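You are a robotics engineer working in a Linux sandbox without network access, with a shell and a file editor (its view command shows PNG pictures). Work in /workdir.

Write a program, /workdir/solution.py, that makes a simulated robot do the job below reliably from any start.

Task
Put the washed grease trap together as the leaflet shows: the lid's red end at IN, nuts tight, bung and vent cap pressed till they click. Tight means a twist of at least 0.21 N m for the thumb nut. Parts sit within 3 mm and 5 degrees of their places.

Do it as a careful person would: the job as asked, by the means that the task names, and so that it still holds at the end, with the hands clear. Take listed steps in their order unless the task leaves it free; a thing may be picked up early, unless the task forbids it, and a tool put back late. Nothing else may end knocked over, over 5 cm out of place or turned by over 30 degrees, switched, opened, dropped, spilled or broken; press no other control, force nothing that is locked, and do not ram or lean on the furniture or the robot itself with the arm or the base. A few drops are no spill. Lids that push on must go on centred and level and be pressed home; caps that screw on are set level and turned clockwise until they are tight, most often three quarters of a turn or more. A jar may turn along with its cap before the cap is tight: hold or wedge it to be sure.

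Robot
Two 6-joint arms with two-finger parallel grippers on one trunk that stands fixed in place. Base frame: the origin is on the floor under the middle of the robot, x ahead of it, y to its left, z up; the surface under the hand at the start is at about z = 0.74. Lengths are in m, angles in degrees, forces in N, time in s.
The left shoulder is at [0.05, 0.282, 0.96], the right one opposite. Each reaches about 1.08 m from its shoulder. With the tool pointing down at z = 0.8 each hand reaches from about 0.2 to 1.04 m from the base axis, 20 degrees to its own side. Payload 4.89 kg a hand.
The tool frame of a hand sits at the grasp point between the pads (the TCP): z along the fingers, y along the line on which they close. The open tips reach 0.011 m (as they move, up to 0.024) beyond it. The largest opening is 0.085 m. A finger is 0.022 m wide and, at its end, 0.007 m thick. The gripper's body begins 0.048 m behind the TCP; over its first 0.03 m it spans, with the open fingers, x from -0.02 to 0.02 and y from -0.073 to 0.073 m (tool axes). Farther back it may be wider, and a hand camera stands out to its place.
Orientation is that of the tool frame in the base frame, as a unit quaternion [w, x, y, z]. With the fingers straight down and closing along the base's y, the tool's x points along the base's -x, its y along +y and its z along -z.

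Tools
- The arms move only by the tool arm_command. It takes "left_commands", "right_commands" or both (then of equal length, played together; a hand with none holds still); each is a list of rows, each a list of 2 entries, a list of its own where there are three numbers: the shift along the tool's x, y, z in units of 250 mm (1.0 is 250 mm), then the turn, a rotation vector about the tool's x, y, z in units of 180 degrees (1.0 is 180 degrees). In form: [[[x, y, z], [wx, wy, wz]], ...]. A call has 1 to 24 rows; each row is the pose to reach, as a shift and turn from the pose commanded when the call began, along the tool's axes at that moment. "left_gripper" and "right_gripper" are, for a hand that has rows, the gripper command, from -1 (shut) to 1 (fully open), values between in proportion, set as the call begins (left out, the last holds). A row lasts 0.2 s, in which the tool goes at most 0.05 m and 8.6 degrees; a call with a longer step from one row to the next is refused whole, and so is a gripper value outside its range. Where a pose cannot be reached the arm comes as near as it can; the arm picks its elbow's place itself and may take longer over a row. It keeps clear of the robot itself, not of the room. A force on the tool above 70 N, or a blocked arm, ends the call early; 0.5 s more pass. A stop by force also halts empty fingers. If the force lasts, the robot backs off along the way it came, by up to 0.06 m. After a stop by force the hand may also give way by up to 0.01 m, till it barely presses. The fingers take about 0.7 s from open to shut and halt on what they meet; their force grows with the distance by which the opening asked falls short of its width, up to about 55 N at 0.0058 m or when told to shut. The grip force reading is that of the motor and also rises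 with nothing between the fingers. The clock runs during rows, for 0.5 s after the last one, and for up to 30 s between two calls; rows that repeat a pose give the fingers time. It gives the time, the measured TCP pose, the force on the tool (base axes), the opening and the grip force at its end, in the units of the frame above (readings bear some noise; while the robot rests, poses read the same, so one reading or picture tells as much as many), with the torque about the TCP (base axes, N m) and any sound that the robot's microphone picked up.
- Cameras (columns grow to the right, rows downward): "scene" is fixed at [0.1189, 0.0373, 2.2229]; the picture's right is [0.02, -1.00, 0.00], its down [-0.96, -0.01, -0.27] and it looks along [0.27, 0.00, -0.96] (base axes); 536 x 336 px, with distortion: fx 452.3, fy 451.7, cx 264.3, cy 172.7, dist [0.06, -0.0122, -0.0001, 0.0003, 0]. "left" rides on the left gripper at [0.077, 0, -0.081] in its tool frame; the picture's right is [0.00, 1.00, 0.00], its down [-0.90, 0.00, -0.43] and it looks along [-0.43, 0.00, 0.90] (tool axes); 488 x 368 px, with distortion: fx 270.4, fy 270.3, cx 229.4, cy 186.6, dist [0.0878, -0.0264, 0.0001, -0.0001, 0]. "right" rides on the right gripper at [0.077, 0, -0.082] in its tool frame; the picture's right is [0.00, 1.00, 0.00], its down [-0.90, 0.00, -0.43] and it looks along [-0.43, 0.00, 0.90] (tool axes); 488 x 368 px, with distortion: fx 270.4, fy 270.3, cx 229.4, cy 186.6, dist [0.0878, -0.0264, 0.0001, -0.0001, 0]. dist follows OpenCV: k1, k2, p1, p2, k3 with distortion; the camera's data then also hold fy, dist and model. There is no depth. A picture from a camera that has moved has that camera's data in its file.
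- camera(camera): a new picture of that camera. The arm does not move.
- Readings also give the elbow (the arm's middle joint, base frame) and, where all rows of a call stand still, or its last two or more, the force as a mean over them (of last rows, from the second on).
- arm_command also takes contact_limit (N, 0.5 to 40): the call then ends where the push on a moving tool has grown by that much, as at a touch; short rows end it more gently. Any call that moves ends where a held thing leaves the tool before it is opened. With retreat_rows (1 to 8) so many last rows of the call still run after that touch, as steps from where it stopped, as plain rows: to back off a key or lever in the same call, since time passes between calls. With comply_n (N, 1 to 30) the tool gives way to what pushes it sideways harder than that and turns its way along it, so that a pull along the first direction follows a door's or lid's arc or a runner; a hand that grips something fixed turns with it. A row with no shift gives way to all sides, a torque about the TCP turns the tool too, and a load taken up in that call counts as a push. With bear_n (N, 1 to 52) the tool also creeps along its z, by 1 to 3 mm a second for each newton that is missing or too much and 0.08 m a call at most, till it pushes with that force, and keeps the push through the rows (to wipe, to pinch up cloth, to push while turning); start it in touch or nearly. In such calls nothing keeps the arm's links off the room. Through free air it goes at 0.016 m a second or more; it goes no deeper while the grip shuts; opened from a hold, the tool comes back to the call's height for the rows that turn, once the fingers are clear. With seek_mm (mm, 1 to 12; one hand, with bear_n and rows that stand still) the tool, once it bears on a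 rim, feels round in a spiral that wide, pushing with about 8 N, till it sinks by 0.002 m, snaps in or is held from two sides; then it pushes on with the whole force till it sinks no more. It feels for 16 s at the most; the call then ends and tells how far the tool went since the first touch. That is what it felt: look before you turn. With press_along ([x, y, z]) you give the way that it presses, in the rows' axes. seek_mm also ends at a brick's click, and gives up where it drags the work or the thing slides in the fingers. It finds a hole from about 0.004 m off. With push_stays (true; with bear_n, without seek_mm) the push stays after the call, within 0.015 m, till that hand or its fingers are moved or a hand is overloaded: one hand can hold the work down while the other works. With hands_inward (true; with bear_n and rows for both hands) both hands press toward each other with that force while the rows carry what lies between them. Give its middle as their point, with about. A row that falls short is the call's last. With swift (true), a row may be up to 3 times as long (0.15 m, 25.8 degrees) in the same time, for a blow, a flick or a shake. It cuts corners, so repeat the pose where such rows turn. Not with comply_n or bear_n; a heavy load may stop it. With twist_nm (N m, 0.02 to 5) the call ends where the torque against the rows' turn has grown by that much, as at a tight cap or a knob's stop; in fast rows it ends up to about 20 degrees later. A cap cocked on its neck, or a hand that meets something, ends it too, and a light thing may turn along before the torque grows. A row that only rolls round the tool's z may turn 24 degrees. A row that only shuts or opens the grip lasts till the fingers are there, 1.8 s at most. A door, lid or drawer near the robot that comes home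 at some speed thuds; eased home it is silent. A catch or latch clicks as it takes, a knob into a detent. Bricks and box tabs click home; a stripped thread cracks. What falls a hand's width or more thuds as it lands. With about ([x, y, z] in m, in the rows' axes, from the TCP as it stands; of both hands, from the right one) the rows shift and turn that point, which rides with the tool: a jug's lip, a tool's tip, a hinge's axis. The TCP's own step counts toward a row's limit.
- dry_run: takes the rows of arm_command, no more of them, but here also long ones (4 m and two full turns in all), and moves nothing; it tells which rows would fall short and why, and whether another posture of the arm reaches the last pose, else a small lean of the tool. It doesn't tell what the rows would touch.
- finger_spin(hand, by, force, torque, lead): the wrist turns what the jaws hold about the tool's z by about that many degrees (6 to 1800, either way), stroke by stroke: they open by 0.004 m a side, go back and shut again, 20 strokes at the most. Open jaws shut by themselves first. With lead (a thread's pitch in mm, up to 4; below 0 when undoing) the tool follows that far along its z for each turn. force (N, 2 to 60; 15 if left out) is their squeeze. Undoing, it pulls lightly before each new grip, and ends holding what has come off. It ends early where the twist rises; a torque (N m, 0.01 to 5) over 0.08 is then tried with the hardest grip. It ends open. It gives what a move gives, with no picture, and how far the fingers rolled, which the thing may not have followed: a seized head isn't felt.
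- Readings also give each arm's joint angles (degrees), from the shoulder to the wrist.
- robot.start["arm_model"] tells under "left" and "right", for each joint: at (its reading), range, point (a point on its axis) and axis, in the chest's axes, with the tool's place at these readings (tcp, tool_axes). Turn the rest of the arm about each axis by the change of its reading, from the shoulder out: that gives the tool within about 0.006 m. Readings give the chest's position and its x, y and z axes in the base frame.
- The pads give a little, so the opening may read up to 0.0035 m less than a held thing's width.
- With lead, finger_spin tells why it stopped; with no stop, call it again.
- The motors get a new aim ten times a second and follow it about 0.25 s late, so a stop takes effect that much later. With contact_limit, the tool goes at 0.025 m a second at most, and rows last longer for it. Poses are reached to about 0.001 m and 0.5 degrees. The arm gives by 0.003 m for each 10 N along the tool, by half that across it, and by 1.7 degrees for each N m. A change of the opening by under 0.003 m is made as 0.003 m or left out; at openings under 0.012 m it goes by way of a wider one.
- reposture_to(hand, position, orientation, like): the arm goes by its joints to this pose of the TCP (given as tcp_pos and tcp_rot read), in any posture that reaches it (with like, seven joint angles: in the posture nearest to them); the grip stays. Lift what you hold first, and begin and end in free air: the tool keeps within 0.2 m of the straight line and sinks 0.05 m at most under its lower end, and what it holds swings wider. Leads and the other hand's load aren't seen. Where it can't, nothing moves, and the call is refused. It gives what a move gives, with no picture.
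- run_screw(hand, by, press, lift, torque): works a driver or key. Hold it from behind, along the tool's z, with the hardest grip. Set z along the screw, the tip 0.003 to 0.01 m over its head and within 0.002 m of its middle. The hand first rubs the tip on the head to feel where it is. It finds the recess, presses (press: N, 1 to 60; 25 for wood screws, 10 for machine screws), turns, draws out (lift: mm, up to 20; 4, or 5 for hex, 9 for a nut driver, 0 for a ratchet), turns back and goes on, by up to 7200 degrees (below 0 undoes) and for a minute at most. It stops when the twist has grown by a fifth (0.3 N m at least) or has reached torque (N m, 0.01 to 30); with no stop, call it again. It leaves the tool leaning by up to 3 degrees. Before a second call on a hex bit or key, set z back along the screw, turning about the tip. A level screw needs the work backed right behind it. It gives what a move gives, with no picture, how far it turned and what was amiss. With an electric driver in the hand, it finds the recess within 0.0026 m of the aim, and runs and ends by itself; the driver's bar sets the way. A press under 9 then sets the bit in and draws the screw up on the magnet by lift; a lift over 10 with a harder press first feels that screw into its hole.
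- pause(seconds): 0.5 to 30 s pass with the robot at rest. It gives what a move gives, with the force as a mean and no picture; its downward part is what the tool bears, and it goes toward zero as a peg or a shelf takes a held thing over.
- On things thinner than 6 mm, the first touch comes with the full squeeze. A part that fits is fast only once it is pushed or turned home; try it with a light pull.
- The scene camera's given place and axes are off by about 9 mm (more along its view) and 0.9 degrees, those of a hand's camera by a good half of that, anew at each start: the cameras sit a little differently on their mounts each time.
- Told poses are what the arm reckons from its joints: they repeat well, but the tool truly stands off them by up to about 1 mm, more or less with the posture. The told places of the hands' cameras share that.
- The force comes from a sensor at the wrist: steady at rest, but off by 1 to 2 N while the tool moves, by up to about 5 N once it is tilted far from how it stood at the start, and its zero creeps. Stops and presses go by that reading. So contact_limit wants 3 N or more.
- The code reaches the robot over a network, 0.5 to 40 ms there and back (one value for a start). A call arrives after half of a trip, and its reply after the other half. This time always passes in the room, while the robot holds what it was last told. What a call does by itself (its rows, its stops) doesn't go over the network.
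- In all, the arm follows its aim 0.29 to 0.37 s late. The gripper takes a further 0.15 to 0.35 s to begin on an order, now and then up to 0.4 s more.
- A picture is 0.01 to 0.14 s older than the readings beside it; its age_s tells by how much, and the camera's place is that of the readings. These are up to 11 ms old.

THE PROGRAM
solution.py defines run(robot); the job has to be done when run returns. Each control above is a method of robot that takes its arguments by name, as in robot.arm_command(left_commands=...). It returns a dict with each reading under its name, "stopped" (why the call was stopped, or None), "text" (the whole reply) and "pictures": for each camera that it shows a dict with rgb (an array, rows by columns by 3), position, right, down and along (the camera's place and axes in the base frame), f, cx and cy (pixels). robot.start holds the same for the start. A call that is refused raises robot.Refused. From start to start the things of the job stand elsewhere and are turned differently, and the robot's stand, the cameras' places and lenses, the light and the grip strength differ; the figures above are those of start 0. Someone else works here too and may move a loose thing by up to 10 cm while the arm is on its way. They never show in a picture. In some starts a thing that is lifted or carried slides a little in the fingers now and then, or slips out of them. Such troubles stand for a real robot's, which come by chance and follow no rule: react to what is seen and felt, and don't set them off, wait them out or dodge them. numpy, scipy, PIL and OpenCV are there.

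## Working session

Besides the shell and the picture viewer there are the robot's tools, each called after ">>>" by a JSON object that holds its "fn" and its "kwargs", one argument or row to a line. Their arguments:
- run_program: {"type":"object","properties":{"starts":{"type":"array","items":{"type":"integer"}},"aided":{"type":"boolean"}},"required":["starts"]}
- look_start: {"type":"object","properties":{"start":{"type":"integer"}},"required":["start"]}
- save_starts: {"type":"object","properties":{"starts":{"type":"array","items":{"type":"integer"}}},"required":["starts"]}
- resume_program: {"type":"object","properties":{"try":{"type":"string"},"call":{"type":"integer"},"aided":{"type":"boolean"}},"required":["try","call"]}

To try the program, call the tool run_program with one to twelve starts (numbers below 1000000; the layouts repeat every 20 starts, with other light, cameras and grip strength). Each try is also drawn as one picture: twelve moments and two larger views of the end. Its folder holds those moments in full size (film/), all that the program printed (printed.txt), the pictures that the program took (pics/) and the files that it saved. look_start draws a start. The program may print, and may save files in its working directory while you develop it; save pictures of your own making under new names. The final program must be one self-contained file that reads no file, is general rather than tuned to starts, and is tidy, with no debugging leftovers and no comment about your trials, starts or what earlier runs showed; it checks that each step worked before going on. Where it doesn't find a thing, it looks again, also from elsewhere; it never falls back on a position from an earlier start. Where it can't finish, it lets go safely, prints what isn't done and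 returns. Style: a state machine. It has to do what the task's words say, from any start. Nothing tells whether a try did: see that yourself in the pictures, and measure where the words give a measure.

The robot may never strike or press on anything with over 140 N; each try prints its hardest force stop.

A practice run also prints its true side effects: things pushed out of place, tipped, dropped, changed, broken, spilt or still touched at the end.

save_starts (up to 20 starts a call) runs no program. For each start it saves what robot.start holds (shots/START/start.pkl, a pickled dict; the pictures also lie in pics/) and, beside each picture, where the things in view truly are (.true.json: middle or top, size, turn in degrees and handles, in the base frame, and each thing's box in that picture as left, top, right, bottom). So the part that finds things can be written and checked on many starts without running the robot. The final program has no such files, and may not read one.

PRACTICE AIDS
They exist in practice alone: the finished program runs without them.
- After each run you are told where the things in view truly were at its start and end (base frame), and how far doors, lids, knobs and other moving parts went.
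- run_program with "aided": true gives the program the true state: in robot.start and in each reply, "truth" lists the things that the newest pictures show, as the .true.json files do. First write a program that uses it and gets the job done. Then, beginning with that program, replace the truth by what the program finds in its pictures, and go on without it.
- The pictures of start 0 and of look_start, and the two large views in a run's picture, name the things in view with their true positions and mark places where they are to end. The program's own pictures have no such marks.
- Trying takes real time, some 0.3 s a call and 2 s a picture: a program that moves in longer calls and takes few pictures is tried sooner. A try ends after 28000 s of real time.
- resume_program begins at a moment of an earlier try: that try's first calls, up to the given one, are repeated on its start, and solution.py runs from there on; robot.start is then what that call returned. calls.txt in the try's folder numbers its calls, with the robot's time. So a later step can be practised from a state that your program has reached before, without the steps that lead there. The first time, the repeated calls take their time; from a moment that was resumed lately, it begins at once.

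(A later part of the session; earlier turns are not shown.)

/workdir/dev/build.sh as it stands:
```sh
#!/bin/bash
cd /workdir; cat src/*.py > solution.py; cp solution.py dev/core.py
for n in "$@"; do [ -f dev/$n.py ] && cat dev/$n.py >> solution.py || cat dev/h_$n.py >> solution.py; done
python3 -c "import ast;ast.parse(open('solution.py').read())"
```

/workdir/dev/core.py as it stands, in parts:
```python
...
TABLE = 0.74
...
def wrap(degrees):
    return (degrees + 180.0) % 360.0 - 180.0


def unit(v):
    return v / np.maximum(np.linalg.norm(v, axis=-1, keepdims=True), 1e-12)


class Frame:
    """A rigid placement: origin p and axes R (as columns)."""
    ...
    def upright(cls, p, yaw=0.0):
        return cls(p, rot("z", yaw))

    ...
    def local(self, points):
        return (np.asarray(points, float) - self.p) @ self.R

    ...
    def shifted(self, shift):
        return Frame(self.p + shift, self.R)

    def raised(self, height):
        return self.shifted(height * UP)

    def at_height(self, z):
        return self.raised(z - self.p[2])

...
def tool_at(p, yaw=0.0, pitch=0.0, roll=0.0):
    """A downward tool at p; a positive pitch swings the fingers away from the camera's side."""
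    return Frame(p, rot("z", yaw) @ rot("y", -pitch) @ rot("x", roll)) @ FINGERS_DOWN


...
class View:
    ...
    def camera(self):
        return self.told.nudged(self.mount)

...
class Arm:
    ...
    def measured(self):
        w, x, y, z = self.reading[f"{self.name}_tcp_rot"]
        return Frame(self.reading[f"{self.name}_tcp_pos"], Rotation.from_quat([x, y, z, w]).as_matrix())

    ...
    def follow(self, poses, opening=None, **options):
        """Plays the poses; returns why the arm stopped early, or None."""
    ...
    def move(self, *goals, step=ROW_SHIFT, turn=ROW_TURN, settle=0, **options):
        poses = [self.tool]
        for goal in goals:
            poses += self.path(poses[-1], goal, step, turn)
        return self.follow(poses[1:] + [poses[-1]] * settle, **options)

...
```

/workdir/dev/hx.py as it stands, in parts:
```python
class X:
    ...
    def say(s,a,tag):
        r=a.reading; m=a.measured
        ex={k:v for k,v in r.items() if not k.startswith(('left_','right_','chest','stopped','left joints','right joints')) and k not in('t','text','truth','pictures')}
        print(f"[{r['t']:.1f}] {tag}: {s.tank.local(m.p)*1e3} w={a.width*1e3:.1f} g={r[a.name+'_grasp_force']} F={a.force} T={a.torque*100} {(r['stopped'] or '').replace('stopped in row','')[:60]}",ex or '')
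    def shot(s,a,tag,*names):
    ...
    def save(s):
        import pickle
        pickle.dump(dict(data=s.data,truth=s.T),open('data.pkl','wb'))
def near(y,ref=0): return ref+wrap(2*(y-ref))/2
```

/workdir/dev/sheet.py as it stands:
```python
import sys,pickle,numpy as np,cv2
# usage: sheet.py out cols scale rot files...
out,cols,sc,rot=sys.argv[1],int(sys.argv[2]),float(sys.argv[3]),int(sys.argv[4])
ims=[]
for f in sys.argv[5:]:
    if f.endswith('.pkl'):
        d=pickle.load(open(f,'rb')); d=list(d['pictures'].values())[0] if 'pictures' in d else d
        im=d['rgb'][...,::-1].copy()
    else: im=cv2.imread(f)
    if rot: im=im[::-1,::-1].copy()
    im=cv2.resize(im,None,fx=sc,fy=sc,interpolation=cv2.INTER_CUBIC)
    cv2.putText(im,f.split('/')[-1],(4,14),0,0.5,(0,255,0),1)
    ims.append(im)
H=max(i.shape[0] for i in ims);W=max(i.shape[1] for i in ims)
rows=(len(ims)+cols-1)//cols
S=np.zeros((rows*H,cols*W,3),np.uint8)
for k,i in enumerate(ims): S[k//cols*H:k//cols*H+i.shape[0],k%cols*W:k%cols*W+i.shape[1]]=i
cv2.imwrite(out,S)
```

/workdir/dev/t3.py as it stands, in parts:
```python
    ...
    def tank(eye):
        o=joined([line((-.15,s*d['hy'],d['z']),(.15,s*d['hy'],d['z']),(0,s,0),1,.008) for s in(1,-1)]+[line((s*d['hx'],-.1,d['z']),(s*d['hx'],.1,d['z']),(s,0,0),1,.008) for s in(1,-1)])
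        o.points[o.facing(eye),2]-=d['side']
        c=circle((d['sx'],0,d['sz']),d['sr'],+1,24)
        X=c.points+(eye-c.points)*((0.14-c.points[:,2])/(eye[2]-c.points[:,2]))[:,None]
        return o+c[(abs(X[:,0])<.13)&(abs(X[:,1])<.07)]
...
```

>>> {"fn": "run_program", "kwargs": {
  "starts": [0],
  "aided": true
}}

```text
start 0: the program ran to its end; ended at 577 s after 157 calls; force stops 0; side effects: none; picture: runs/008_start0/film.png
truly, at the start (base frame, m): grease trap tank middle [0.61, 0.131, 0.819], turned -80.0 degrees; baffle plate middle [0.695, -0.255, 0.811], turned -80.0 degrees; weir plate middle [0.688, -0.214, 0.811], turned -80.0 degrees; baffle plate middle [0.702, -0.294, 0.811], turned -80.0 degrees; scrap basket middle [0.656, -0.122, 0.787], turned -83.0 degrees; standpipe middle [0.515, -0.189, 0.772], turned 74.0 degrees; pipe hood middle [0.41, -0.14, 0.764], turned -2.0 degrees; grease trap lid middle [0.559, 0.474, 0.764], turned 165.0 degrees; thumb nut middle [0.446, 0.275, 0.748], turned -107.0 degrees; thumb nut middle [0.441, 0.214, 0.748], turned 73.0 degrees; thumb nut middle [0.371, 0.23, 0.748], turned 106.0 degrees; thumb nut middle [0.409, 0.096, 0.748], turned 72.0 degrees; inspection bung middle [0.424, -0.009, 0.75], turned 79.0 degrees; vent cap middle [0.407, -0.076, 0.752], turned -14.0 degrees; grease trap leaflet middle [0.934, 0.221, 0.873], turned -90.0 degrees; baffle holder middle [0.695, -0.253, 0.758], turned -80.0 degrees
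truly, at the end (base frame, m): grease trap tank middle [0.61, 0.131, 0.819], turned -80.0 degrees; baffle plate middle [0.695, -0.255, 0.811], turned -80.0 degrees; weir plate middle [0.688, -0.214, 0.811], turned -80.0 degrees; baffle plate middle [0.702, -0.294, 0.811], turned -80.0 degrees; standpipe middle [0.515, -0.189, 0.772], turned 74.0 degrees; pipe hood middle [0.41, -0.14, 0.764], turned -2.0 degrees; grease trap lid middle [0.609, 0.131, 0.905], turned -80.0 degrees; thumb nut middle [0.446, 0.275, 0.748], turned -107.0 degrees; thumb nut middle [0.441, 0.214, 0.748], turned 73.0 degrees; thumb nut middle [0.499, 0.224, 0.893], turned -77.0 degrees; thumb nut middle [0.721, 0.038, 0.893], turned 60.0 degrees; inspection bung middle [0.592, 0.23, 0.889], turned -1.0 degrees; vent cap middle [0.626, 0.033, 0.898], turned -99.0 degrees; baffle holder middle [0.695, -0.253, 0.758], turned -80.0 degrees; grease trap leaflet middle [0.934, 0.221, 0.873], turned -90.0 degrees
 0.4  149. ] yaw 79.0 tilt 1 [139. 160.] in tool [ 0.6  1.1 22.8]
[540.7] bear 35: [-100.2   -0.8  171. ] w=47.3 g=54.9 F=[-8.6  1.4 36.1] T=[12. 62. -2.]  {'heard': 'snap'}
      inspection bung [-100.6   -0.5  149. ] yaw 79.0 tilt 0 [138. 159.] in tool [ 0.4  0.4 22. ]
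[542.5] bear 45: [-100.2   -0.8  171. ] w=47.3 g=54.9 F=[-10.5   2.1  45.6] T=[10. 67. -3.]  
      inspection bung [-100.6   -0.5  149. ] yaw 79.0 tilt 0 [138. 159.] in tool [ 0.5  0.4 22. ]
[544.6] opened: [-100.2   -0.8  171. ] w=59.5 g=0.0 F=[ 1.  -0.4  0.6] T=[ 6. 13. -1.]  
      inspection bung [-100.6   -0.5  149. ] yaw 79.0 tilt 0 [138. 159.] in tool [ 0.5  0.4 83.8]
      vent cap [ 168.6 -235.9   12. ] yaw 66.0 tilt 0 [ 0. 25.] in tool [ 0.2 -0.2 76.9]
[554.9] closed: [ 168.6 -235.9   29.3] w=25.2 g=54.4 F=[ 1.6 -0.3  1.2] T=[ 2. 21.  2.]  
[556.2] lifted: [ 168.5 -236.    49.1] w=25.2 g=54.3 F=[ 1.5 -0.2 -0.7] T=[ 1. 21. -1.]  
      vent cap [ 168.4 -236.8   32. ] yaw 66.0 tilt 0 [20. 45.] in tool [ 0.9 -0.1 17.1]
[561.3] above: [100.   -0.1 209.3] w=25.2 g=54.3 F=[ 0.2 -0.5  1. ] T=[ 7. -2.  0.]  
      vent cap [ 99.5  -0.3 193. ] yaw -14.0 tilt 0 [180. 205.] in tool [ 0.5 -0.3 16.3]
[563.2] contact: [100.5  -1.1 185.9] w=25.2 g=54.4 F=[-1.8 -0.4 -1. ] T=[ 0. 18.  0.]  1 (left hand): the force on the tool changed by as much as  
      vent cap [100.3  -1.4 169. ] yaw -14.0 tilt 0 [157. 182.] in tool [ 0.2 -0.4 16.9]
[565.1] bear 5: [100.1  -1.2 181.1] w=25.2 g=55.1 F=[-2.5 -0.2  1.7] T=[11. 26.  0.]  
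      vent cap [100.3  -1.4 164. ] yaw -14.0 tilt 0 [152. 177.] in tool [-0.3 -0.2 17.1]
[567.0] bear 15: [100.4  -1.2 175. ] w=25.2 g=54.7 F=[-4.6  1.4 14.3] T=[ 2. 24.  1.]  
      vent cap [100.3  -1.4 159. ] yaw -14.0 tilt 0 [146. 171.] in tool [ 0.1 -0.3 16. ]
[568.9] bear 25: [100.4  -1.6 174.2] w=25.6 g=54.6 F=[-6.9  2.2 25.6] T=[ 6. 34.  5.]  {'heard': 'snap'}
      vent cap [ 99.3  -1.3 158. ] yaw -14.0 tilt 0 [145. 170.] in tool [ 1.1  0.2 16.2]
[570.8] bear 35: [100.3  -1.5 174. ] w=25.6 g=54.6 F=[-9.3  3.4 35.6] T=[21. 36.  4.]  
      vent cap [ 99.3  -1.3 158. ] yaw -15.0 tilt 0 [145. 170.] in tool [ 1.   0.2 16. ]
[572.7] bear 45: [100.8  -1.3 168.3] w=25.6 g=54.4 F=[-10.    2.1  42.6] T=[15. 58.  3.]  
      vent cap [ 99.3  -1.3 158. ] yaw -19.0 tilt 0 [145. 170.] in tool [ 1.6  0.  10.3]
[575.0] opened: [100.8  -1.4 168.3] w=40.0 g=0.1 F=[ 1.4 -1.1  0.9] T=[14. 18. -1.]  
      vent cap [ 99.3  -1.3 158. ] yaw -19.0 tilt 0 [145. 170.] in tool [ 1.7 -1.3 69.8]
```

```bash
cd /workdir && d=$(ls -d runs/*_start0 | tail -1); cut -c1-330 $d/printed.txt | sed 's/ . ([a-z]* hand): the force on the tool changed.*/CONTACT/' | grep -v "closed\|lifted" | head -n -14
```

```text
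      scrap basket [257.1   1.4  47. ] yaw -3.0 tilt 0 [ 0. 95.] in tool [  0.1  -0.3 112.5]
      scrap basket [258.1   1.2  67. ] yaw -3.0 tilt 0 [ 19. 115.] in tool [ 0.1 -0.6 52.5]
[15.8] above: [-97.5   1.1 249.4] w=13.9 g=54.5 F=[-0.1  0.1 -1.8] T=[-3. -1.  0.]  
      scrap basket [-97.3   0.9 197. ] yaw 0.0 tilt 0 [149. 245.] in tool [ 0.3 -0.3 52.4]
[20.4] contact: [-97.5   0.7 159.7] w=13.9 g=54.8 F=[ 0.1  0.3 -1.2] T=[-5.  3. -1.] CONTACT
      scrap basket [-97.3   0.9 107. ] yaw 0.0 tilt 0 [ 59. 155.] in tool [-0.3 -0.1 52.7]
[22.2] bear 4: [-97.6   1.  159.4] w=13.9 g=55.1 F=[1.2 1.4 2.7] T=[-16.  15.   1.]  
      scrap basket [-97.3   0.9 107. ] yaw 0.0 tilt 1 [ 58. 155.] in tool [-0.2 -0.3 52.4]
[23.9] opened: [-97.5   0.8 159.3] w=34.8 g=0.1 F=[0.  0.5 0.3] T=[-7.  0. -2.]  
      scrap basket [-100.3    1.4  102. ] yaw 0.0 tilt 5 [ 48. 155.] in tool [ -1.1   2.7 136. ]
      grease trap tank [ 0.  0. 79.] yaw 0.0 tilt 0 [  0. 158.] in tool [ -0.4 -98.2 259.1]
      grease trap lid [-346.6    9.3   24. ] yaw -115.0 tilt 0 [ 0. 49.] in tool [ 0.2  0.3 87.4]
      grease trap lid [-346.6    9.3   45. ] yaw -115.0 tilt 0 [20. 69.] in tool [ 0.6  0.2 27.1]
[48.5] above: [  0.1  -0.6 230.9] w=16.1 g=55.0 F=[ 0.4 -0.2 -5.4] T=[5. 5. 2.]  
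      grease trap lid [  2.   -0.3 204. ] yaw 0.0 tilt 0 [178. 229.] in tool [ 1.8 -0.3 26.9]
[50.7] contact: [ -0.5  -1.4 201.3] w=16.1 g=54.3 F=[ 0.7 -1.1 -4.9] T=[17.  9. -2.] CONTACT
      grease trap lid [  0.8  -1.2 174. ] yaw 0.0 tilt 0 [149. 199.] in tool [ 1.2 -0.3 27.3]
[52.5] bear 3: [ -0.4  -1.3 200.8] w=16.1 g=55.4 F=[ 0.6 -1.4 -3.2] T=[33. 18.  1.]  
      grease trap lid [  0.8  -1.2 174. ] yaw 0.0 tilt 0 [148. 200.] in tool [ 1.3 -0.3 26.8]
[54.4] bear 10: [  0.   -0.9 198.2] w=16.1 g=54.6 F=[ 0.2 -2.9  4.2] T=[69. 29.  2.]  
      grease trap lid [  0.8  -1.2 171. ] yaw 0.0 tilt 2 [141. 201.] in tool [ 1.1  0.1 27.2]
[56.1] opened: [  0.   -1.  198.2] w=49.9 g=0.1 F=[ 0.4 -0.9  1. ] T=[9. 6. 0.]  
      grease trap lid [  0.8  -1.2 171. ] yaw 0.0 tilt 2 [141. 201.] in tool [  2.3  -0.6 104.4]
      thumb nut [  -0.4 -204.     8. ] yaw 152.0 tilt 0 [ 0. 16.] in tool [-0.7 -0.8 78.7]
      thumb nut [  -0.4 -204.    28. ] yaw 153.0 tilt 1 [20. 36.] in tool [-0.3 -0.6 18.8]
[74.7] above: [110.4  93.  199.6] w=27.1 g=54.5 F=[ 0.7 -0.7  0.8] T=[ 8. 11.  1.]  
      thumb nut [110.9  93.2 181. ] yaw 153.0 tilt 1 [173. 189.] in tool [-0.3 -0.4 18.6]
[76.5] contact: [110.7  93.6 177. ] w=27.1 g=55.0 F=[0.6 0.3 1.9] T=[-6.  6.  2.] CONTACT
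      thumb nut [110.9  93.2 159. ] yaw 153.0 tilt 0 [151. 167.] in tool [ 0.4 -0.2 18. ]
[78.4] bear 4: [110.7  93.6 177. ] w=27.1 g=54.5 F=[0.6 0.3 3.9] T=[-3.  7.  1.]  
      thumb nut [110.9  93.2 159. ] yaw 153.0 tilt 0 [151. 167.] in tool [ 0.4 -0.2 18. ]
[109.0] spin: [110.5  92.8 176.7] w=40.8 g=0.2 F=[0.6 0.1 0.8] T=[-1.  9. -1.]  {'fingers rolled': 360.0, 'strokes': 4}
      thumb nut [110.9  93.2 158. ] yaw 153.0 tilt 0 [150. 166.] in tool [-0.4 -0.4 18.7]
[139.9] spin: [110.8  93.5 175.3] w=40.8 g=0.1 F=[ 0.7 -0.8 -0.1] T=[11. 10.  0.]  {'fingers rolled': 360.0, 'strokes': 4}
      thumb nut [110.9  93.2 157. ] yaw 154.0 tilt 0 [149. 165.] in tool [ 0.2 -0.4 18.3]
[171.7] spin: [111.   93.2 173.9] w=40.8 g=0.0 F=[0.7 0.  0.4] T=[-1. 11.  1.]  {'fingers rolled': 360.0, 'strokes': 4}
      thumb nut [110.9  93.2 156. ] yaw 155.0 tilt 0 [148. 164.] in tool [-0.  -0.3 17.9]
[203.8] spin: [110.9  93.4 172.2] w=40.8 g=0.1 F=[ 0.9 -1.1 -0.1] T=[14. 12.  0.]  {'fingers rolled': 360.0, 'strokes': 4}
      thumb nut [110.9  93.2 155. ] yaw 155.0 tilt 0 [147. 163.] in tool [ 0.1 -0.4 17.2]
[235.9] spin: [111.   92.9 170.9] w=40.8 g=0.1 F=[ 0.9 -0.7  0.3] T=[11. 13. -1.]  {'fingers rolled': 360.0, 'strokes': 4}
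      thumb nut [110.9  93.2 154. ] yaw 155.0 tilt 0 [146. 162.] in tool [-0.3 -0.3 16.9]
[266.8] spin: [111.   93.5 170.2] w=40.8 g=0.1 F=[ 0.4 -0.3  0.4] T=[3. 7. 0.]  {'fingers rolled': 360.0, 'strokes': 4}
      thumb nut [110.9  93.2 153. ] yaw 155.0 tilt 0 [145. 161.] in tool [ 0.1 -0.5 17.2]
[280.2] spin: [110.8  93.7 170.2] w=40.8 g=0.0 F=[ 0.8 -1.3  0.6] T=[18. 12. -1.] the twist at the wrist rose to the torque asked for {'fingers rolled': 8.0, 'strokes': 2}
      thumb nut [110.9  93.2 153. ] yaw 139.0 tilt 0 [145. 161.] in tool [-0.  -0.5 17.2]
the twist at the wrist rose to the torque asked for
[281.0] opened: [110.8  93.7 170.2] w=40.8 g=0.1 F=[ 0.7 -1.3  0.6] T=[17. 12.  0.]  
      thumb nut [110.9  93.2 153. ] yaw 139.0 tilt 0 [145. 161.] in tool [-2.3 -1.2 97.7]
      thumb nut [-139.  -218.2    8. ] yaw -174.0 tilt 0 [ 0. 16.] in tool [ 0.2 -1.4 79.2]
      thumb nut [-139.  -218.2   28. ] yaw -174.0 tilt 0 [20. 36.] in tool [-0.6 -0.3 19.2]
[297.6] above: [-108.5  -93.8  199.7] w=27.1 g=54.7 F=[ 0.1 -1.2 -0.5] T=[15.  0.  1.]  
      thumb nut [-107.9  -93.7  181. ] yaw -175.0 tilt 0 [173. 189.] in tool [-0.3 -0.5 18.7]
[299.1] contact: [-108.5  -94.1  185. ] w=27.1 g=54.1 F=[ 0.8 -1.   1. ] T=[12. 12.  0.] CONTACT
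      thumb nut [-107.9  -93.7  166. ] yaw -175.0 tilt 1 [158. 174.] in tool [-0.6 -0.4 19. ]
[301.0] bear 4: [-108.4  -94.2  185. ] w=27.1 g=55.0 F=[ 0.1 -0.5  5.2] T=[12. 17.  1.]  
      thumb nut [-107.9  -93.7  166. ] yaw -175.0 tilt 1 [158. 174.] in tool [-0.7 -0.4 19. ]
[331.0] spin: [-110.8  -93.5  180.8] w=40.8 g=0.0 F=[0.9 0.2 0.5] T=[-4. 12.  0.]  {'fingers rolled': 360.0, 'strokes': 4}
      thumb nut [-110.9  -93.2  158. ] yaw -175.0 tilt 0 [150. 166.] in tool [-0.3  0.3 22.8]
[362.5] spin: [-110.8  -93.5  180.5] w=40.8 g=0.0 F=[ 0.8 -0.6  1.2] T=[ 7. 10. -1.]  {'fingers rolled': 360.0, 'strokes': 4}
      thumb nut [-110.9  -93.2  157. ] yaw -175.0 tilt 0 [149. 165.] in tool [-0.4  0.2 23.5]
[393.1] spin: [-111.2  -93.9  180.3] w=41.3 g=0.1 F=[ 0.4 -0.4 -0.1] T=[ 4.  5. -2.]  {'fingers rolled': 360.0, 'strokes': 4}
      thumb nut [-110.9  -93.2  156. ] yaw -175.0 tilt 0 [148. 164.] in tool [-0.8  0.3 24.3]
[423.9] spin: [-111.6  -93.4  179.6] w=41.3 g=0.1 F=[ 1.  -1.9 -0.1] T=[25. 12. -1.]  {'fingers rolled': 360.0, 'strokes': 4}
      thumb nut [-110.9  -93.2  155. ] yaw -175.0 tilt 0 [147. 163.] in tool [-0.3  0.2 24.6]
[456.3] spin: [-111.2  -93.2  178.4] w=41.3 g=0.0 F=[ 0.6 -0.7  0.2] T=[ 9.  8. -1.]  {'fingers rolled': 360.0, 'strokes': 4}
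      thumb nut [-110.9  -93.2  154. ] yaw -174.0 tilt 0 [146. 162.] in tool [ 0.1  0.5 24.4]
[488.1] spin: [-111.6  -93.7  177.3] w=41.3 g=0.0 F=[ 1.  -0.6  0.6] T=[ 7. 11. -1.]  {'fingers rolled': 360.0, 'strokes': 4}
      thumb nut [-110.9  -93.2  153. ] yaw -174.0 tilt 0 [145. 161.] in tool [-0.5  0.3 24.3]
[514.3] spin: [-111.3  -93.5  176.9] w=41.3 g=0.0 F=[1.5 0.  0.5] T=[ 0. 21. -1.] the twist at the wrist rose to the torque asked for {'fingers rolled': 161.0, 'strokes': 4}
      thumb nut [-110.9  -93.2  153. ] yaw 3.0 tilt 0 [145. 161.] in tool [-0.3  0.3 23.9]
the twist at the wrist rose to the torque asked for
[515.2] opened: [-111.3  -93.5  176.9] w=41.3 g=0.2 F=[1.4 0.2 0.6] T=[-3. 19. -1.]  
      thumb nut [-110.9  -93.2  153. ] yaw 3.0 tilt 0 [145. 161.] in tool [  0.1   2.5 103.9]
      inspection bung [ 105.6 -207.5   10. ] yaw 159.0 tilt 0 [ 0. 21.] in tool [-0.5  1.1 82.6]
      inspection bung [ 106.4 -208.6   30. ] yaw 159.0 tilt 0 [19. 40.] in tool [ 0.7 -0.7 22.4]
[531.5] above: [-100.5   -0.3  190.3] w=47.3 g=54.3 F=[ 0.5 -0.1  0.4] T=[ 0.  7. -2.]  
      inspection bung [-100.4    0.4  168. ] yaw 79.0 tilt 1 [157. 178.] in tool [ 0.   0.7 22.3]
[533.1] contact: [-100.2   -0.8  172.3] w=47.3 g=54.9 F=[-0.5 -0.7  2.5] T=[6. 2. 0.] CONTACT
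      inspection bung [-100.6   -0.5  150. ] yaw 79.0 tilt 0 [139. 161.] in tool [ 0.5  0.3 22.3]
[535.0] bear 5: [-100.1   -0.8  172.2] w=47.3 g=54.5 F=[-0.1 -0.5  4.1] T=[7. 5. 0.]  
      inspection bung [-100.6   -0.5  150. ] yaw 79.0 tilt 0 [139. 161.] in tool [ 0.6  0.3 22.2]
[536.9] bear 15: [-99.8  -0.7 172. ] w=47.3 g=54.5 F=[-2.7  0.2 15.7] T=[ 8. 14.  1.]  
      inspection bung [-100.6   -0.5  150. ] yaw 79.0 tilt 0 [139. 160.] in tool [ 0.8  0.2 22. ]
[538.8] bear 25: [-99.8  -0.7 171.8] w=47.3 g=54.4 F=[-5.   0.8 24.1] T=[ 7. 14.  0.]  
      inspection bung [-100.4    0.4  149. ] yaw 79.0 tilt 1 [139. 160.] in tool [ 0.6  1.1 22.8]
[540.7] bear 35: [-100.2   -0.8  171. ] w=47.3 g=54.9 F=[-8.6  1.4 36.1] T=[12. 62. -2.]  {'heard': 'snap'}
      inspection bung [-100.6   -0.5  149. ] yaw 79.0 tilt 0 [138. 159.] in tool [ 0.4  0.4 22. ]
[542.5] bear 45: [-100.2   -0.8  171. ] w=47.3 g=54.9 F=[-10.5   2.1  45.6] T=[10. 67. -3.]  
      inspection bung [-100.6   -0.5  149. ] yaw 79.0 tilt 0 [138. 159.] in tool [ 0.5  0.4 22. ]
[544.6] opened: [-100.2   -0.8  171. ] w=59.5 g=0.0 F=[ 1.  -0.4  0.6] T=[ 6. 13. -1.]  
      inspection bung [-100.6   -0.5  149. ] yaw 79.0 tilt 0 [138. 159.] in tool [ 0.5  0.4 83.8]
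      vent cap [ 168.6 -235.9   12. ] yaw 66.0 tilt 0 [ 0. 25.] in tool [ 0.2 -0.2 76.9]
      vent cap [ 168.4 -236.8   32. ] yaw 66.0 tilt 0 [20. 45.] in tool [ 0.9 -0.1 17.1]
[561.3] above: [100.   -0.1 209.3] w=25.2 g=54.3 F=[ 0.2 -0.5  1. ] T=[ 7. -2.  0.]  
      vent cap [ 99.5  -0.3 193. ] yaw -14.0 tilt 0 [180. 205.] in tool [ 0.5 -0.3 16.3]
```

```bash
cd /workdir
cat > dev/h_exp4.py <<'E'

class Quit(Exception): pass
def run(robot):
    x=X(robot); L,R=x.L,x.R; tf=x.tf
    L.move(L.tool.at_height(1.15),tool_at((0.30,0.42,1.2)))
    def z(a): return (a.measured.p[2]-TABLE)*1e3
    def mv(a,*g,**kw):
        st=a.move(*g,**kw)
        if st: x.say(a,'STOP'); x.shot(a,'stop',cur[0]); raise Quit
    def see(a,tag,name,ref):
        r=robot.camera(camera=a.name)
        x.data.append(dict(tag=name+' '+tag,hand=a.name,pic=r['pictures'][a.name],width=a.width,tcp=a.reading[a.name+'_tcp_pos'],rot=a.reading[a.name+'_tcp_rot'],truth=r['truth']))
        for t in r['truth']:
            if t['name']=='grease trap tank':
                f=Frame.upright(t['centre'][:2]+[TABLE],t['yaw'])
                if np.linalg.norm(f.p-x.tank.p)>2e-3: print('   TANK MOVED',x.tank.local(f.p)*1e3,wrap(f.yaw-x.tank.yaw))
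                x.tank=f
        c=[t for t in r['truth'] if t['name']==name]
        if not c: print('not seen',name,tag); raise Quit
        return min(c,key=lambda t:np.linalg.norm(np.array(t['centre'][:2])-ref[:2]))
    cur=[0]
    def job(a,name,k,zg,op,target,zab,zlow,seat,turn=None,bear=4,hi=1.08):
        cur[0]=name; t=x.T[name][k]
        for _ in range(3):
            yaw=0 if turn is None else near(t['yaw']+turn)
            g=tool_at(t['centre'][:2]+[TABLE+zg],yaw)
            mv(a,a.tool.at_height(hi),g.at_height(hi),g.raised(0.07),opening=op,settle=2); a.tool=a.measured
            u=see(a,'pre',name,g.p); d=np.array(u['centre'])-t['centre']; 
            if np.linalg.norm(d)<0.003: break
            print('MOVED',name,d*1e3,u['yaw']-t['yaw'],'t',a.reading['t']); t=u
        mv(a,g,settle=2); a.follow([a.tool],opening=0)
        t=see(a,'closed',name,g.p); h0=a.measured.local(t['centre']); y0=wrap(t['yaw']-a.measured.yaw)
        def held(tag):
            t=see(a,tag,name,a.measured.p); h=a.measured.local(t['centre'])
            if np.linalg.norm(h-h0)>0.002 or t['tilt']>1: print('SLID',name,tag,(h-h0)*1e3,'tilt',t['tilt'],'yaw',t['yaw'],'w',a.width,'t',a.reading['t'])
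            if t['tilt']>3 or np.linalg.norm(h-h0)>0.02: raise Quit
            return t,h
        mv(a,a.tool.raised(0.02),settle=2); held('lifted')
        mv(a,a.tool.at_height(hi),settle=2); held('high')
        y=near(x.tank.yaw) if turn is None else yaw+wrap(x.tank.yaw-t['yaw']) if 'lid' in name else near(x.tank.yaw+turn)
        g=tool_at(x.tank(target+(0,)),y)
        mv(a,g.at_height(hi),g.at_height(TABLE+zab),settle=3); a.tool=a.measured
        t,h=held('above'); dz=h[2]-h0[2]
        g=tool_at(x.tank(target+(0,)),y); g=g.shifted(-g.R@(h*(1,1,0)))
        for _ in range(5):
            mv(a,g.at_height(TABLE+zab+dz),settle=2); T0=a.torque; F0=a.force
            a.move(g.at_height(TABLE+zlow+dz),contact_limit=5)
            a.follow([a.tool]*4,bear_n=6)
            dT=(a.torque-T0)@x.tank.R; dF=(a.force-F0)@x.tank.R
            t=see(a,'contact',name,a.measured.p)
            print(name,'contact z',round(z(a)-dz*1e3,1),'at',x.tank.local(t['centre'])*1e3,'F',dF,'arm',np.array([-dT[1],dT[0]])/dF[2]*1e3)
            if z(a)-dz*1e3<seat: break
            arm=np.array([-dT[1],dT[0],0]); g=g.shifted(-x.tank.R@unit(arm)*0.0012)
            a.move(a.tool.raised(0.01),settle=2); a.tool=a.measured
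        else: raise Quit
        if bear>6:
            for b in (15,25,35,45):
                a.follow([a.tool]*6,bear_n=b); print('   bear',b,round(z(a),1),a.reading.get('heard'))
                if a.reading.get('heard') or name=='standpipe' and z(a)<96: break
        a.follow([a.tool],opening=op); mv(a,a.tool.raised(0.08),settle=2); a.tool=a.measured
        t=see(a,'after',name,a.measured.p); print('   placed',x.tank.local(t['centre'])*1e3,'tilt',t['tilt'],(np.array(t['foot_top_z'])-TABLE)*1e3)
        mv(a,a.tool.at_height(hi))
    try:
        job(R,'standpipe',0,.06,.056,(.095,0),.135,.07,113,bear=45)
        job(R,'pipe hood',0,.042,.066,(.095,0),.17,.08,104)
        job(R,'weir plate',0,.13,.02,(0,0),.28,.11,131,90)
        job(R,'baffle plate',0,.13,.02,(.045,0),.28,.11,131,90)
        job(R,'baffle plate',1,.13,.02,(-.045,0),.28,.11,131,90)
        job(R,'scrap basket',0,.1,.035,(-.1005,0),.255,.11,152,90)
        mv(R,tool_at((0.30,-0.45,1.2)))
        job(L,'grease trap lid',0,.052,.05,(0,0),.225,.17,196,0,hi=1.1)
        job(L,'inspection bung',0,.032,.066,(-.1,0),.19,.14,175,bear=45,hi=1.0)
        job(L,'vent cap',0,.03,.045,(.1,0),.21,.14,188,bear=45,hi=1.0)
    except Quit: pass
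    finally:
        x.save(); print('.'*10)
E
dev/build.sh hx exp4
```

```text
(no output)
```

>>> {"fn": "run_program", "kwargs": {
  "starts": [20,40,60,80],
  "aided": true
}}

```text
start 20: the program ran to its end; ended at 11 s after 10 calls; force stops 0; side effects: none; picture: runs/009_start20/film.png
truly, at the start (base frame, m): grease trap tank middle [0.61, 0.131, 0.819], turned -80.0 degrees; baffle plate middle [0.695, -0.255, 0.811], turned -80.0 degrees; weir plate middle [0.688, -0.214, 0.811], turned -80.0 degrees; baffle plate middle [0.702, -0.294, 0.811], turned -80.0 degrees; scrap basket middle [0.656, -0.122, 0.787], turned -83.0 degrees; standpipe middle [0.515, -0.189, 0.772], turned 74.0 degrees; pipe hood middle [0.41, -0.14, 0.764], turned -2.0 degrees; grease trap lid middle [0.559, 0.474, 0.764], turned 165.0 degrees; thumb nut middle [0.446, 0.275, 0.748], turned -107.0 degrees; thumb nut middle [0.441, 0.214, 0.748], turned 73.0 degrees; thumb nut middle [0.371, 0.23, 0.748], turned 106.0 degrees; thumb nut middle [0.409, 0.096, 0.748], turned 72.0 degrees; inspection bung middle [0.424, -0.009, 0.75], turned 79.0 degrees; vent cap middle [0.407, -0.076, 0.752], turned -14.0 degrees; baffle holder middle [0.695, -0.253, 0.758], turned -80.0 degrees; filter cup middle [0.635, -0.42, 0.755], turned -90.0 degrees
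truly, at the end (base frame, m): grease trap tank middle [0.61, 0.131, 0.819], turned -80.0 degrees; baffle plate middle [0.695, -0.255, 0.811], turned -80.0 degrees; weir plate middle [0.688, -0.214, 0.811], turned -80.0 degrees; baffle plate middle [0.702, -0.294, 0.811], turned -80.0 degrees; scrap basket middle [0.656, -0.122, 0.787], turned -83.0 degrees; standpipe middle [0.517, -0.193, 0.763], turned 5.0 degrees; pipe hood middle [0.41, -0.14, 0.764], turned -2.0 degrees; grease trap lid middle [0.559, 0.474, 0.764], turned 165.0 degrees; thumb nut middle [0.446, 0.275, 0.748], turned -107.0 degrees; thumb nut middle [0.441, 0.214, 0.748], turned 73.0 degrees; thumb nut middle [0.371, 0.23, 0.748], turned 106.0 degrees; thumb nut middle [0.409, 0.096, 0.748], turned 72.0 degrees; inspection bung middle [0.424, -0.009, 0.75], turned 79.0 degrees; vent cap middle [0.407, -0.076, 0.752], turned -14.0 degrees; baffle holder middle [0.695, -0.253, 0.758], turned -80.0 degrees; bearing ring middle [0.525, -0.38, 0.744], turned -90.0 degrees
[11.4] STOP: [ 298.1 -149.2  266.2] w=0.0 g=46.3 F=[0.8 0.  0.6] T=[ 0. 12. -1.]  5 (right hand): the held thing left the tool; the commanded {'heard': 'thud'}
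      standpipe [ 302.9 -147.8   23. ] yaw 85.0 tilt 91 [-4. 50.] in tool [ -0.7  -4.5 243.2]
..........

start 40: the program ran to its end; ended at 264 s after 180 calls; force stops 0; side effects: none; picture: runs/009_start40/film.png
truly, at the start (base frame, m): grease trap tank middle [0.61, 0.13, 0.819], turned -80.0 degrees; baffle plate middle [0.695, -0.255, 0.811], turned -81.0 degrees; weir plate middle [0.688, -0.214, 0.811], turned -81.0 degrees; baffle plate middle [0.702, -0.295, 0.811], turned -81.0 degrees; scrap basket middle [0.656, -0.122, 0.787], turned -83.0 degrees; standpipe middle [0.515, -0.189, 0.772], turned 74.0 degrees; pipe hood middle [0.41, -0.141, 0.764], turned -2.0 degrees; grease trap lid middle [0.559, 0.474, 0.764], turned 165.0 degrees; thumb nut middle [0.447, 0.275, 0.748], turned -107.0 degrees; thumb nut middle [0.441, 0.213, 0.748], turned 73.0 degrees; thumb nut middle [0.371, 0.229, 0.748], turned 106.0 degrees; thumb nut middle [0.409, 0.096, 0.748], turned 72.0 degrees; inspection bung middle [0.424, -0.009, 0.75], turned 79.0 degrees; vent cap middle [0.407, -0.076, 0.752], turned -14.0 degrees; baffle holder middle [0.695, -0.253, 0.758], turned -81.0 degrees; bearing ring middle [0.525, -0.38, 0.744], turned -90.0 degrees
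truly, at the end (base frame, m): grease trap tank middle [0.611, 0.13, 0.819], turned -80.0 degrees; grease trap lid middle [0.611, 0.129, 0.905], turned -80.0 degrees; thumb nut middle [0.447, 0.275, 0.748], turned -107.0 degrees; thumb nut middle [0.441, 0.213, 0.748], turned 73.0 degrees; thumb nut middle [0.371, 0.229, 0.748], turned 106.0 degrees; thumb nut middle [0.409, 0.096, 0.748], turned 72.0 degrees; inspection bung middle [0.594, 0.228, 0.889], turned -1.0 degrees; vent cap middle [0.628, 0.031, 0.898], turned -94.0 degrees; baffle holder middle [0.695, -0.254, 0.758], turned -81.0 degrees; grease trap leaflet middle [0.934, 0.22, 0.873], turned -90.0 degrees
standpipe contact z 110.3 at [94.5  0.6 83. ] F [ 0.5 -1.5  6.5] arm [ 2.2 -5.1]
   bear 15 109.0 None
   bear 25 101.2 None
   bear 35 93.8 None
   placed [94.5  0.6 66. ] tilt 0 [34. 98.]
pipe hood contact z 100.1 at [95.5  0.4 82. ] F [0.7 0.1 5.4] arm [ -4.1 -12.4]
   placed [95.5  0.4 82. ] tilt 0 [ 58. 106.]
weir plate contact z 128.6 at [ 0.2  1.  69. ] F [-0.4 -1.3  9.6] arm [ -2.8 -21.7]
   placed [ 0.2  1.  69. ] tilt 0 [  4. 134.]
baffle plate contact z 128.1 at [44.7  0.2 69. ] F [ 0.4 -0.4  5.7] arm [ 9.3 42.9]
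   placed [44.7  0.2 69. ] tilt 0 [  4. 134.]
baffle plate contact z 128.0 at [-45.5   0.9  69. ] F [ 1.1 -0.7  6.3] arm [20.4 33.5]
   placed [-45.5   0.9  69. ] tilt 0 [  4. 134.]
scrap basket contact z 139.6 at [-100.6   -0.5   87. ] F [ 1.2 -0.6  6.8] arm [-11.9  17. ]
   placed [-100.6   -0.5   87. ] tilt 0 [ 40. 135.]
grease trap lid contact z 192.4 at [ -0.2  -1.  165. ] F [-0.2  0.1  3.2] arm [19.  53.8]
   placed [ -0.2  -1.  165. ] tilt 0 [141. 190.]
inspection bung contact z 170.7 at [-99.5   0.3 150. ] F [-0.4 -0.3  6.4] arm [-3.2 -9. ]
   bear 15 171.2 None
   bear 25 170.1 snap
   placed [-99.5   0.3 149. ] tilt 0 [138. 159.]
vent cap contact z 175.5 at [100.4  -0.4 159. ] F [-0.3 -0.7  4.6] arm [ 4.8 14.6]
   bear 15 176.0 None
   bear 25 175.0 snap
   placed [100.4  -0.4 158. ] tilt 0 [145. 170.]
..........

start 60: the program ran to its end; ended at 254 s after 184 calls; force stops 0; side effects: none; picture: runs/009_start60/film.png
truly, at the start (base frame, m): grease trap tank middle [0.61, 0.13, 0.819], turned -80.0 degrees; baffle plate middle [0.695, -0.255, 0.811], turned -81.0 degrees; weir plate middle [0.688, -0.214, 0.811], turned -81.0 degrees; baffle plate middle [0.702, -0.295, 0.811], turned -81.0 degrees; scrap basket middle [0.656, -0.122, 0.787], turned -83.0 degrees; standpipe middle [0.515, -0.189, 0.772], turned 74.0 degrees; pipe hood middle [0.41, -0.141, 0.764], turned -2.0 degrees; grease trap lid middle [0.559, 0.474, 0.764], turned 165.0 degrees; thumb nut middle [0.447, 0.275, 0.748], turned -107.0 degrees; thumb nut middle [0.441, 0.213, 0.748], turned 73.0 degrees; thumb nut middle [0.371, 0.229, 0.748], turned 106.0 degrees; thumb nut middle [0.409, 0.096, 0.748], turned 72.0 degrees; inspection bung middle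 [0.424, -0.009, 0.75], turned 79.0 degrees; vent cap middle [0.407, -0.076, 0.752], turned -14.0 degrees; baffle holder middle [0.695, -0.253, 0.758], turned -81.0 degrees; bearing ring middle [0.525, -0.38, 0.744], turned -90.0 degrees
truly, at the end (base frame, m): grease trap tank middle [0.61, 0.13, 0.819], turned -80.0 degrees; grease trap lid middle [0.61, 0.13, 0.905], turned -80.0 degrees; thumb nut middle [0.441, 0.213, 0.748], turned 73.0 degrees; thumb nut middle [0.371, 0.229, 0.748], turned 106.0 degrees; thumb nut middle [0.409, 0.096, 0.748], turned 72.0 degrees; vent cap middle [0.626, 0.031, 0.898], turned -95.0 degrees; baffle holder middle [0.695, -0.255, 0.758], turned -81.0 degrees; grease trap leaflet middle [0.934, 0.22, 0.873], turned -90.0 degrees
standpipe contact z 110.2 at [95.5  0.4 82. ] F [-1.2 -0.3  5.9] arm [-17.9  -3.7]
   bear 15 107.5 None
   bear 25 95.0 None
   placed [94.4 -0.4 67. ] tilt 0 [35. 99.]
pipe hood contact z 100.0 at [94.4 -0.4 83. ] F [ 0.7 -0.3  4.5] arm [-10.8 -22.9]
   placed [94.4 -0.4 83. ] tilt 0 [ 59. 107.]
weir plate contact z 127.5 at [ 0.  0. 69.] F [-0.8 -1.1  6.4] arm [-7.4  2.9]
   placed [ 0.  0. 69.] tilt 0 [  4. 134.]
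baffle plate contact z 128.3 at [44.9  1.2 69. ] F [-0.6  0.1  5.6] arm [-2.2 49.3]
   placed [44.7  0.2 69. ] tilt 0 [  4. 134.]
baffle plate contact z 127.8 at [-44.7  -0.2  69. ] F [-0.2 -1.   6.2] arm [ -4.6 -35.2]
   placed [-44.7  -0.2  69. ] tilt 0 [  4. 134.]
scrap basket contact z 241.6 at [-100.4    0.4  189. ] F [1.1 0.  5.2] arm [-18.2 -14.4]
scrap basket contact z 140.0 at [-100.3    1.4   87. ] F [ 0.2 -1.6  6.9] arm [30.6 40.2]
   placed [-100.3    1.4   87. ] tilt 0 [ 40. 135.]
grease trap lid contact z 192.8 at [  0.   0. 165.] F [-0.1 -1.   4.4] arm [86.7 86.2]
   placed [  0.   0. 165.] tilt 0 [141. 190.]
inspection bung contact z 171.1 at [-100.4    0.4  150. ] F [ 0.8 -0.2  4.8] arm [-6.4 11.7]
   bear 15 171.2 None
   bear 25 170.1 snap
   placed [-99.5   0.3 149. ] tilt 0 [138. 159.]
vent cap contact z 175.4 at [100.4  -0.4 159. ] F [-0.5 -0.6  4.9] arm [-5.1 -5.3]
   bear 15 175.1 None
   bear 25 174.2 snap
   placed [100.3  -1.4 158. ] tilt 0 [145. 170.]
..........

start 80: the program ran to its end; ended at 250 s after 180 calls; force stops 0; side effects: none; picture: runs/009_start80/film.png
truly, at the start (base frame, m): grease trap tank middle [0.61, 0.13, 0.819], turned -80.0 degrees; baffle plate middle [0.695, -0.255, 0.811], turned -81.0 degrees; weir plate middle [0.688, -0.214, 0.811], turned -81.0 degrees; baffle plate middle [0.702, -0.295, 0.811], turned -81.0 degrees; scrap basket middle [0.656, -0.122, 0.787], turned -83.0 degrees; standpipe middle [0.515, -0.189, 0.772], turned 74.0 degrees; pipe hood middle [0.41, -0.141, 0.764], turned -2.0 degrees; grease trap lid middle [0.559, 0.474, 0.764], turned 165.0 degrees; thumb nut middle [0.447, 0.275, 0.748], turned -107.0 degrees; thumb nut middle [0.441, 0.213, 0.748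], turned 73.0 degrees; thumb nut middle [0.371, 0.229, 0.748], turned 106.0 degrees; thumb nut middle [0.409, 0.096, 0.748], turned 72.0 degrees; inspection bung middle [0.424, -0.009, 0.75], turned 79.0 degrees; vent cap middle [0.407, -0.076, 0.752], turned -14.0 degrees; baffle holder middle [0.695, -0.253, 0.758], turned -81.0 degrees; filter cup middle [0.635, -0.42, 0.755], turned -90.0 degrees
truly, at the end (base frame, m): grease trap tank middle [0.61, 0.13, 0.819], turned -80.0 degrees; grease trap lid middle [0.611, 0.13, 0.905], turned -80.0 degrees; thumb nut middle [0.447, 0.275, 0.748], turned -107.0 degrees; thumb nut middle [0.441, 0.213, 0.748], turned 73.0 degrees; thumb nut middle [0.371, 0.229, 0.748], turned 106.0 degrees; thumb nut middle [0.409, 0.096, 0.748], turned 72.0 degrees; inspection bung middle [0.594, 0.229, 0.889], turned -1.0 degrees; vent cap middle [0.628, 0.032, 0.898], turned -95.0 degrees; baffle holder middle [0.695, -0.254, 0.758], turned -81.0 degrees; grease trap leaflet middle [0.934, 0.22, 0.873], turned -90.0 degrees
standpipe contact z 110.6 at [95.5  0.4 83. ] F [ 0.3 -1.1  5.7] arm [ 3.7 -9.6]
   bear 15 108.5 None
   bear 25 98.9 None
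   bear 35 93.4 None
   placed [94.5  0.6 66. ] tilt 0 [34. 98.]
pipe hood contact z 100.1 at [94.5  0.6 82. ] F [-0.1 -0.8  5.4] arm [21.1 13.2]
   placed [94.5  0.6 82. ] tilt 0 [ 58. 106.]
weir plate contact z 128.6 at [ 0.  0. 69.] F [0.9 1.4 5.1] arm [-16.9 -50.8]
   placed [ 0.  0. 69.] tilt 0 [  4. 134.]
baffle plate contact z 128.1 at [44.5 -0.7 69. ] F [0.4 0.4 3.5] arm [-24.   94.2]
   placed [44.5 -0.7 69. ] tilt 0 [  4. 134.]
baffle plate contact z 127.6 at [-44.7  -0.2  69. ] F [-0.3  0.7  7.9] arm [ -9.7 -62.5]
   placed [-44.7  -0.2  69. ] tilt 0 [  4. 134.]
scrap basket contact z 139.7 at [-100.4    0.4   87. ] F [-0.3 -0.2  7.9] arm [ 15.8 -63.2]
   placed [-100.4    0.4   87. ] tilt 0 [ 40. 135.]
grease trap lid contact z 193.0 at [  0.   0. 165.] F [0.5 0.2 5.4] arm [-29.9  -9.8]
   placed [  0.   0. 165.] tilt 0 [141. 190.]
inspection bung contact z 171.3 at [-100.4    0.4  150. ] F [-1.2 -0.8  7.4] arm [  3.6 -18.5]
   bear 15 171.8 None
   bear 25 171.6 None
   bear 35 170.7 snap
   placed [-100.3    1.4  149. ] tilt 0 [138. 159.]
vent cap contact z 177.5 at [ 99.5  -0.3 161. ] F [0.2 0.7 0.3] arm [-123.5 -316.7]
   bear 15 175.2 snap
   placed [ 99.6   0.7 158. ] tilt 0 [145. 170.]
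..........
```

```bash
cd /workdir
cat runs/009_start20/calls.txt | cut -c1-400; ls runs/009_start20/film; cd dev; python3 sheet.py a.png 3 0.8 0 $(ls ../runs/009_start20/film/*.png | tail -5) $(ls ../runs/009_start20/pics/*right.png | tail -1)
```

```text
1 2.3 s arm_command
2 5.5 s arm_command
3 5.5 s camera
4 7.0 s arm_command
5 8.7 s arm_command
6 8.7 s camera
7 10.0 s arm_command
8 10.0 s camera
9 11.4 s arm_command
10 11.4 s camera
00_0s.png
01_0s.png
02_6s.png
03_6s.png
04_6s.png
05_6s.png
06_11s.png
07_11s.png
08_11s.png
09_11s.png
10_11s.png
11_11s.png
```

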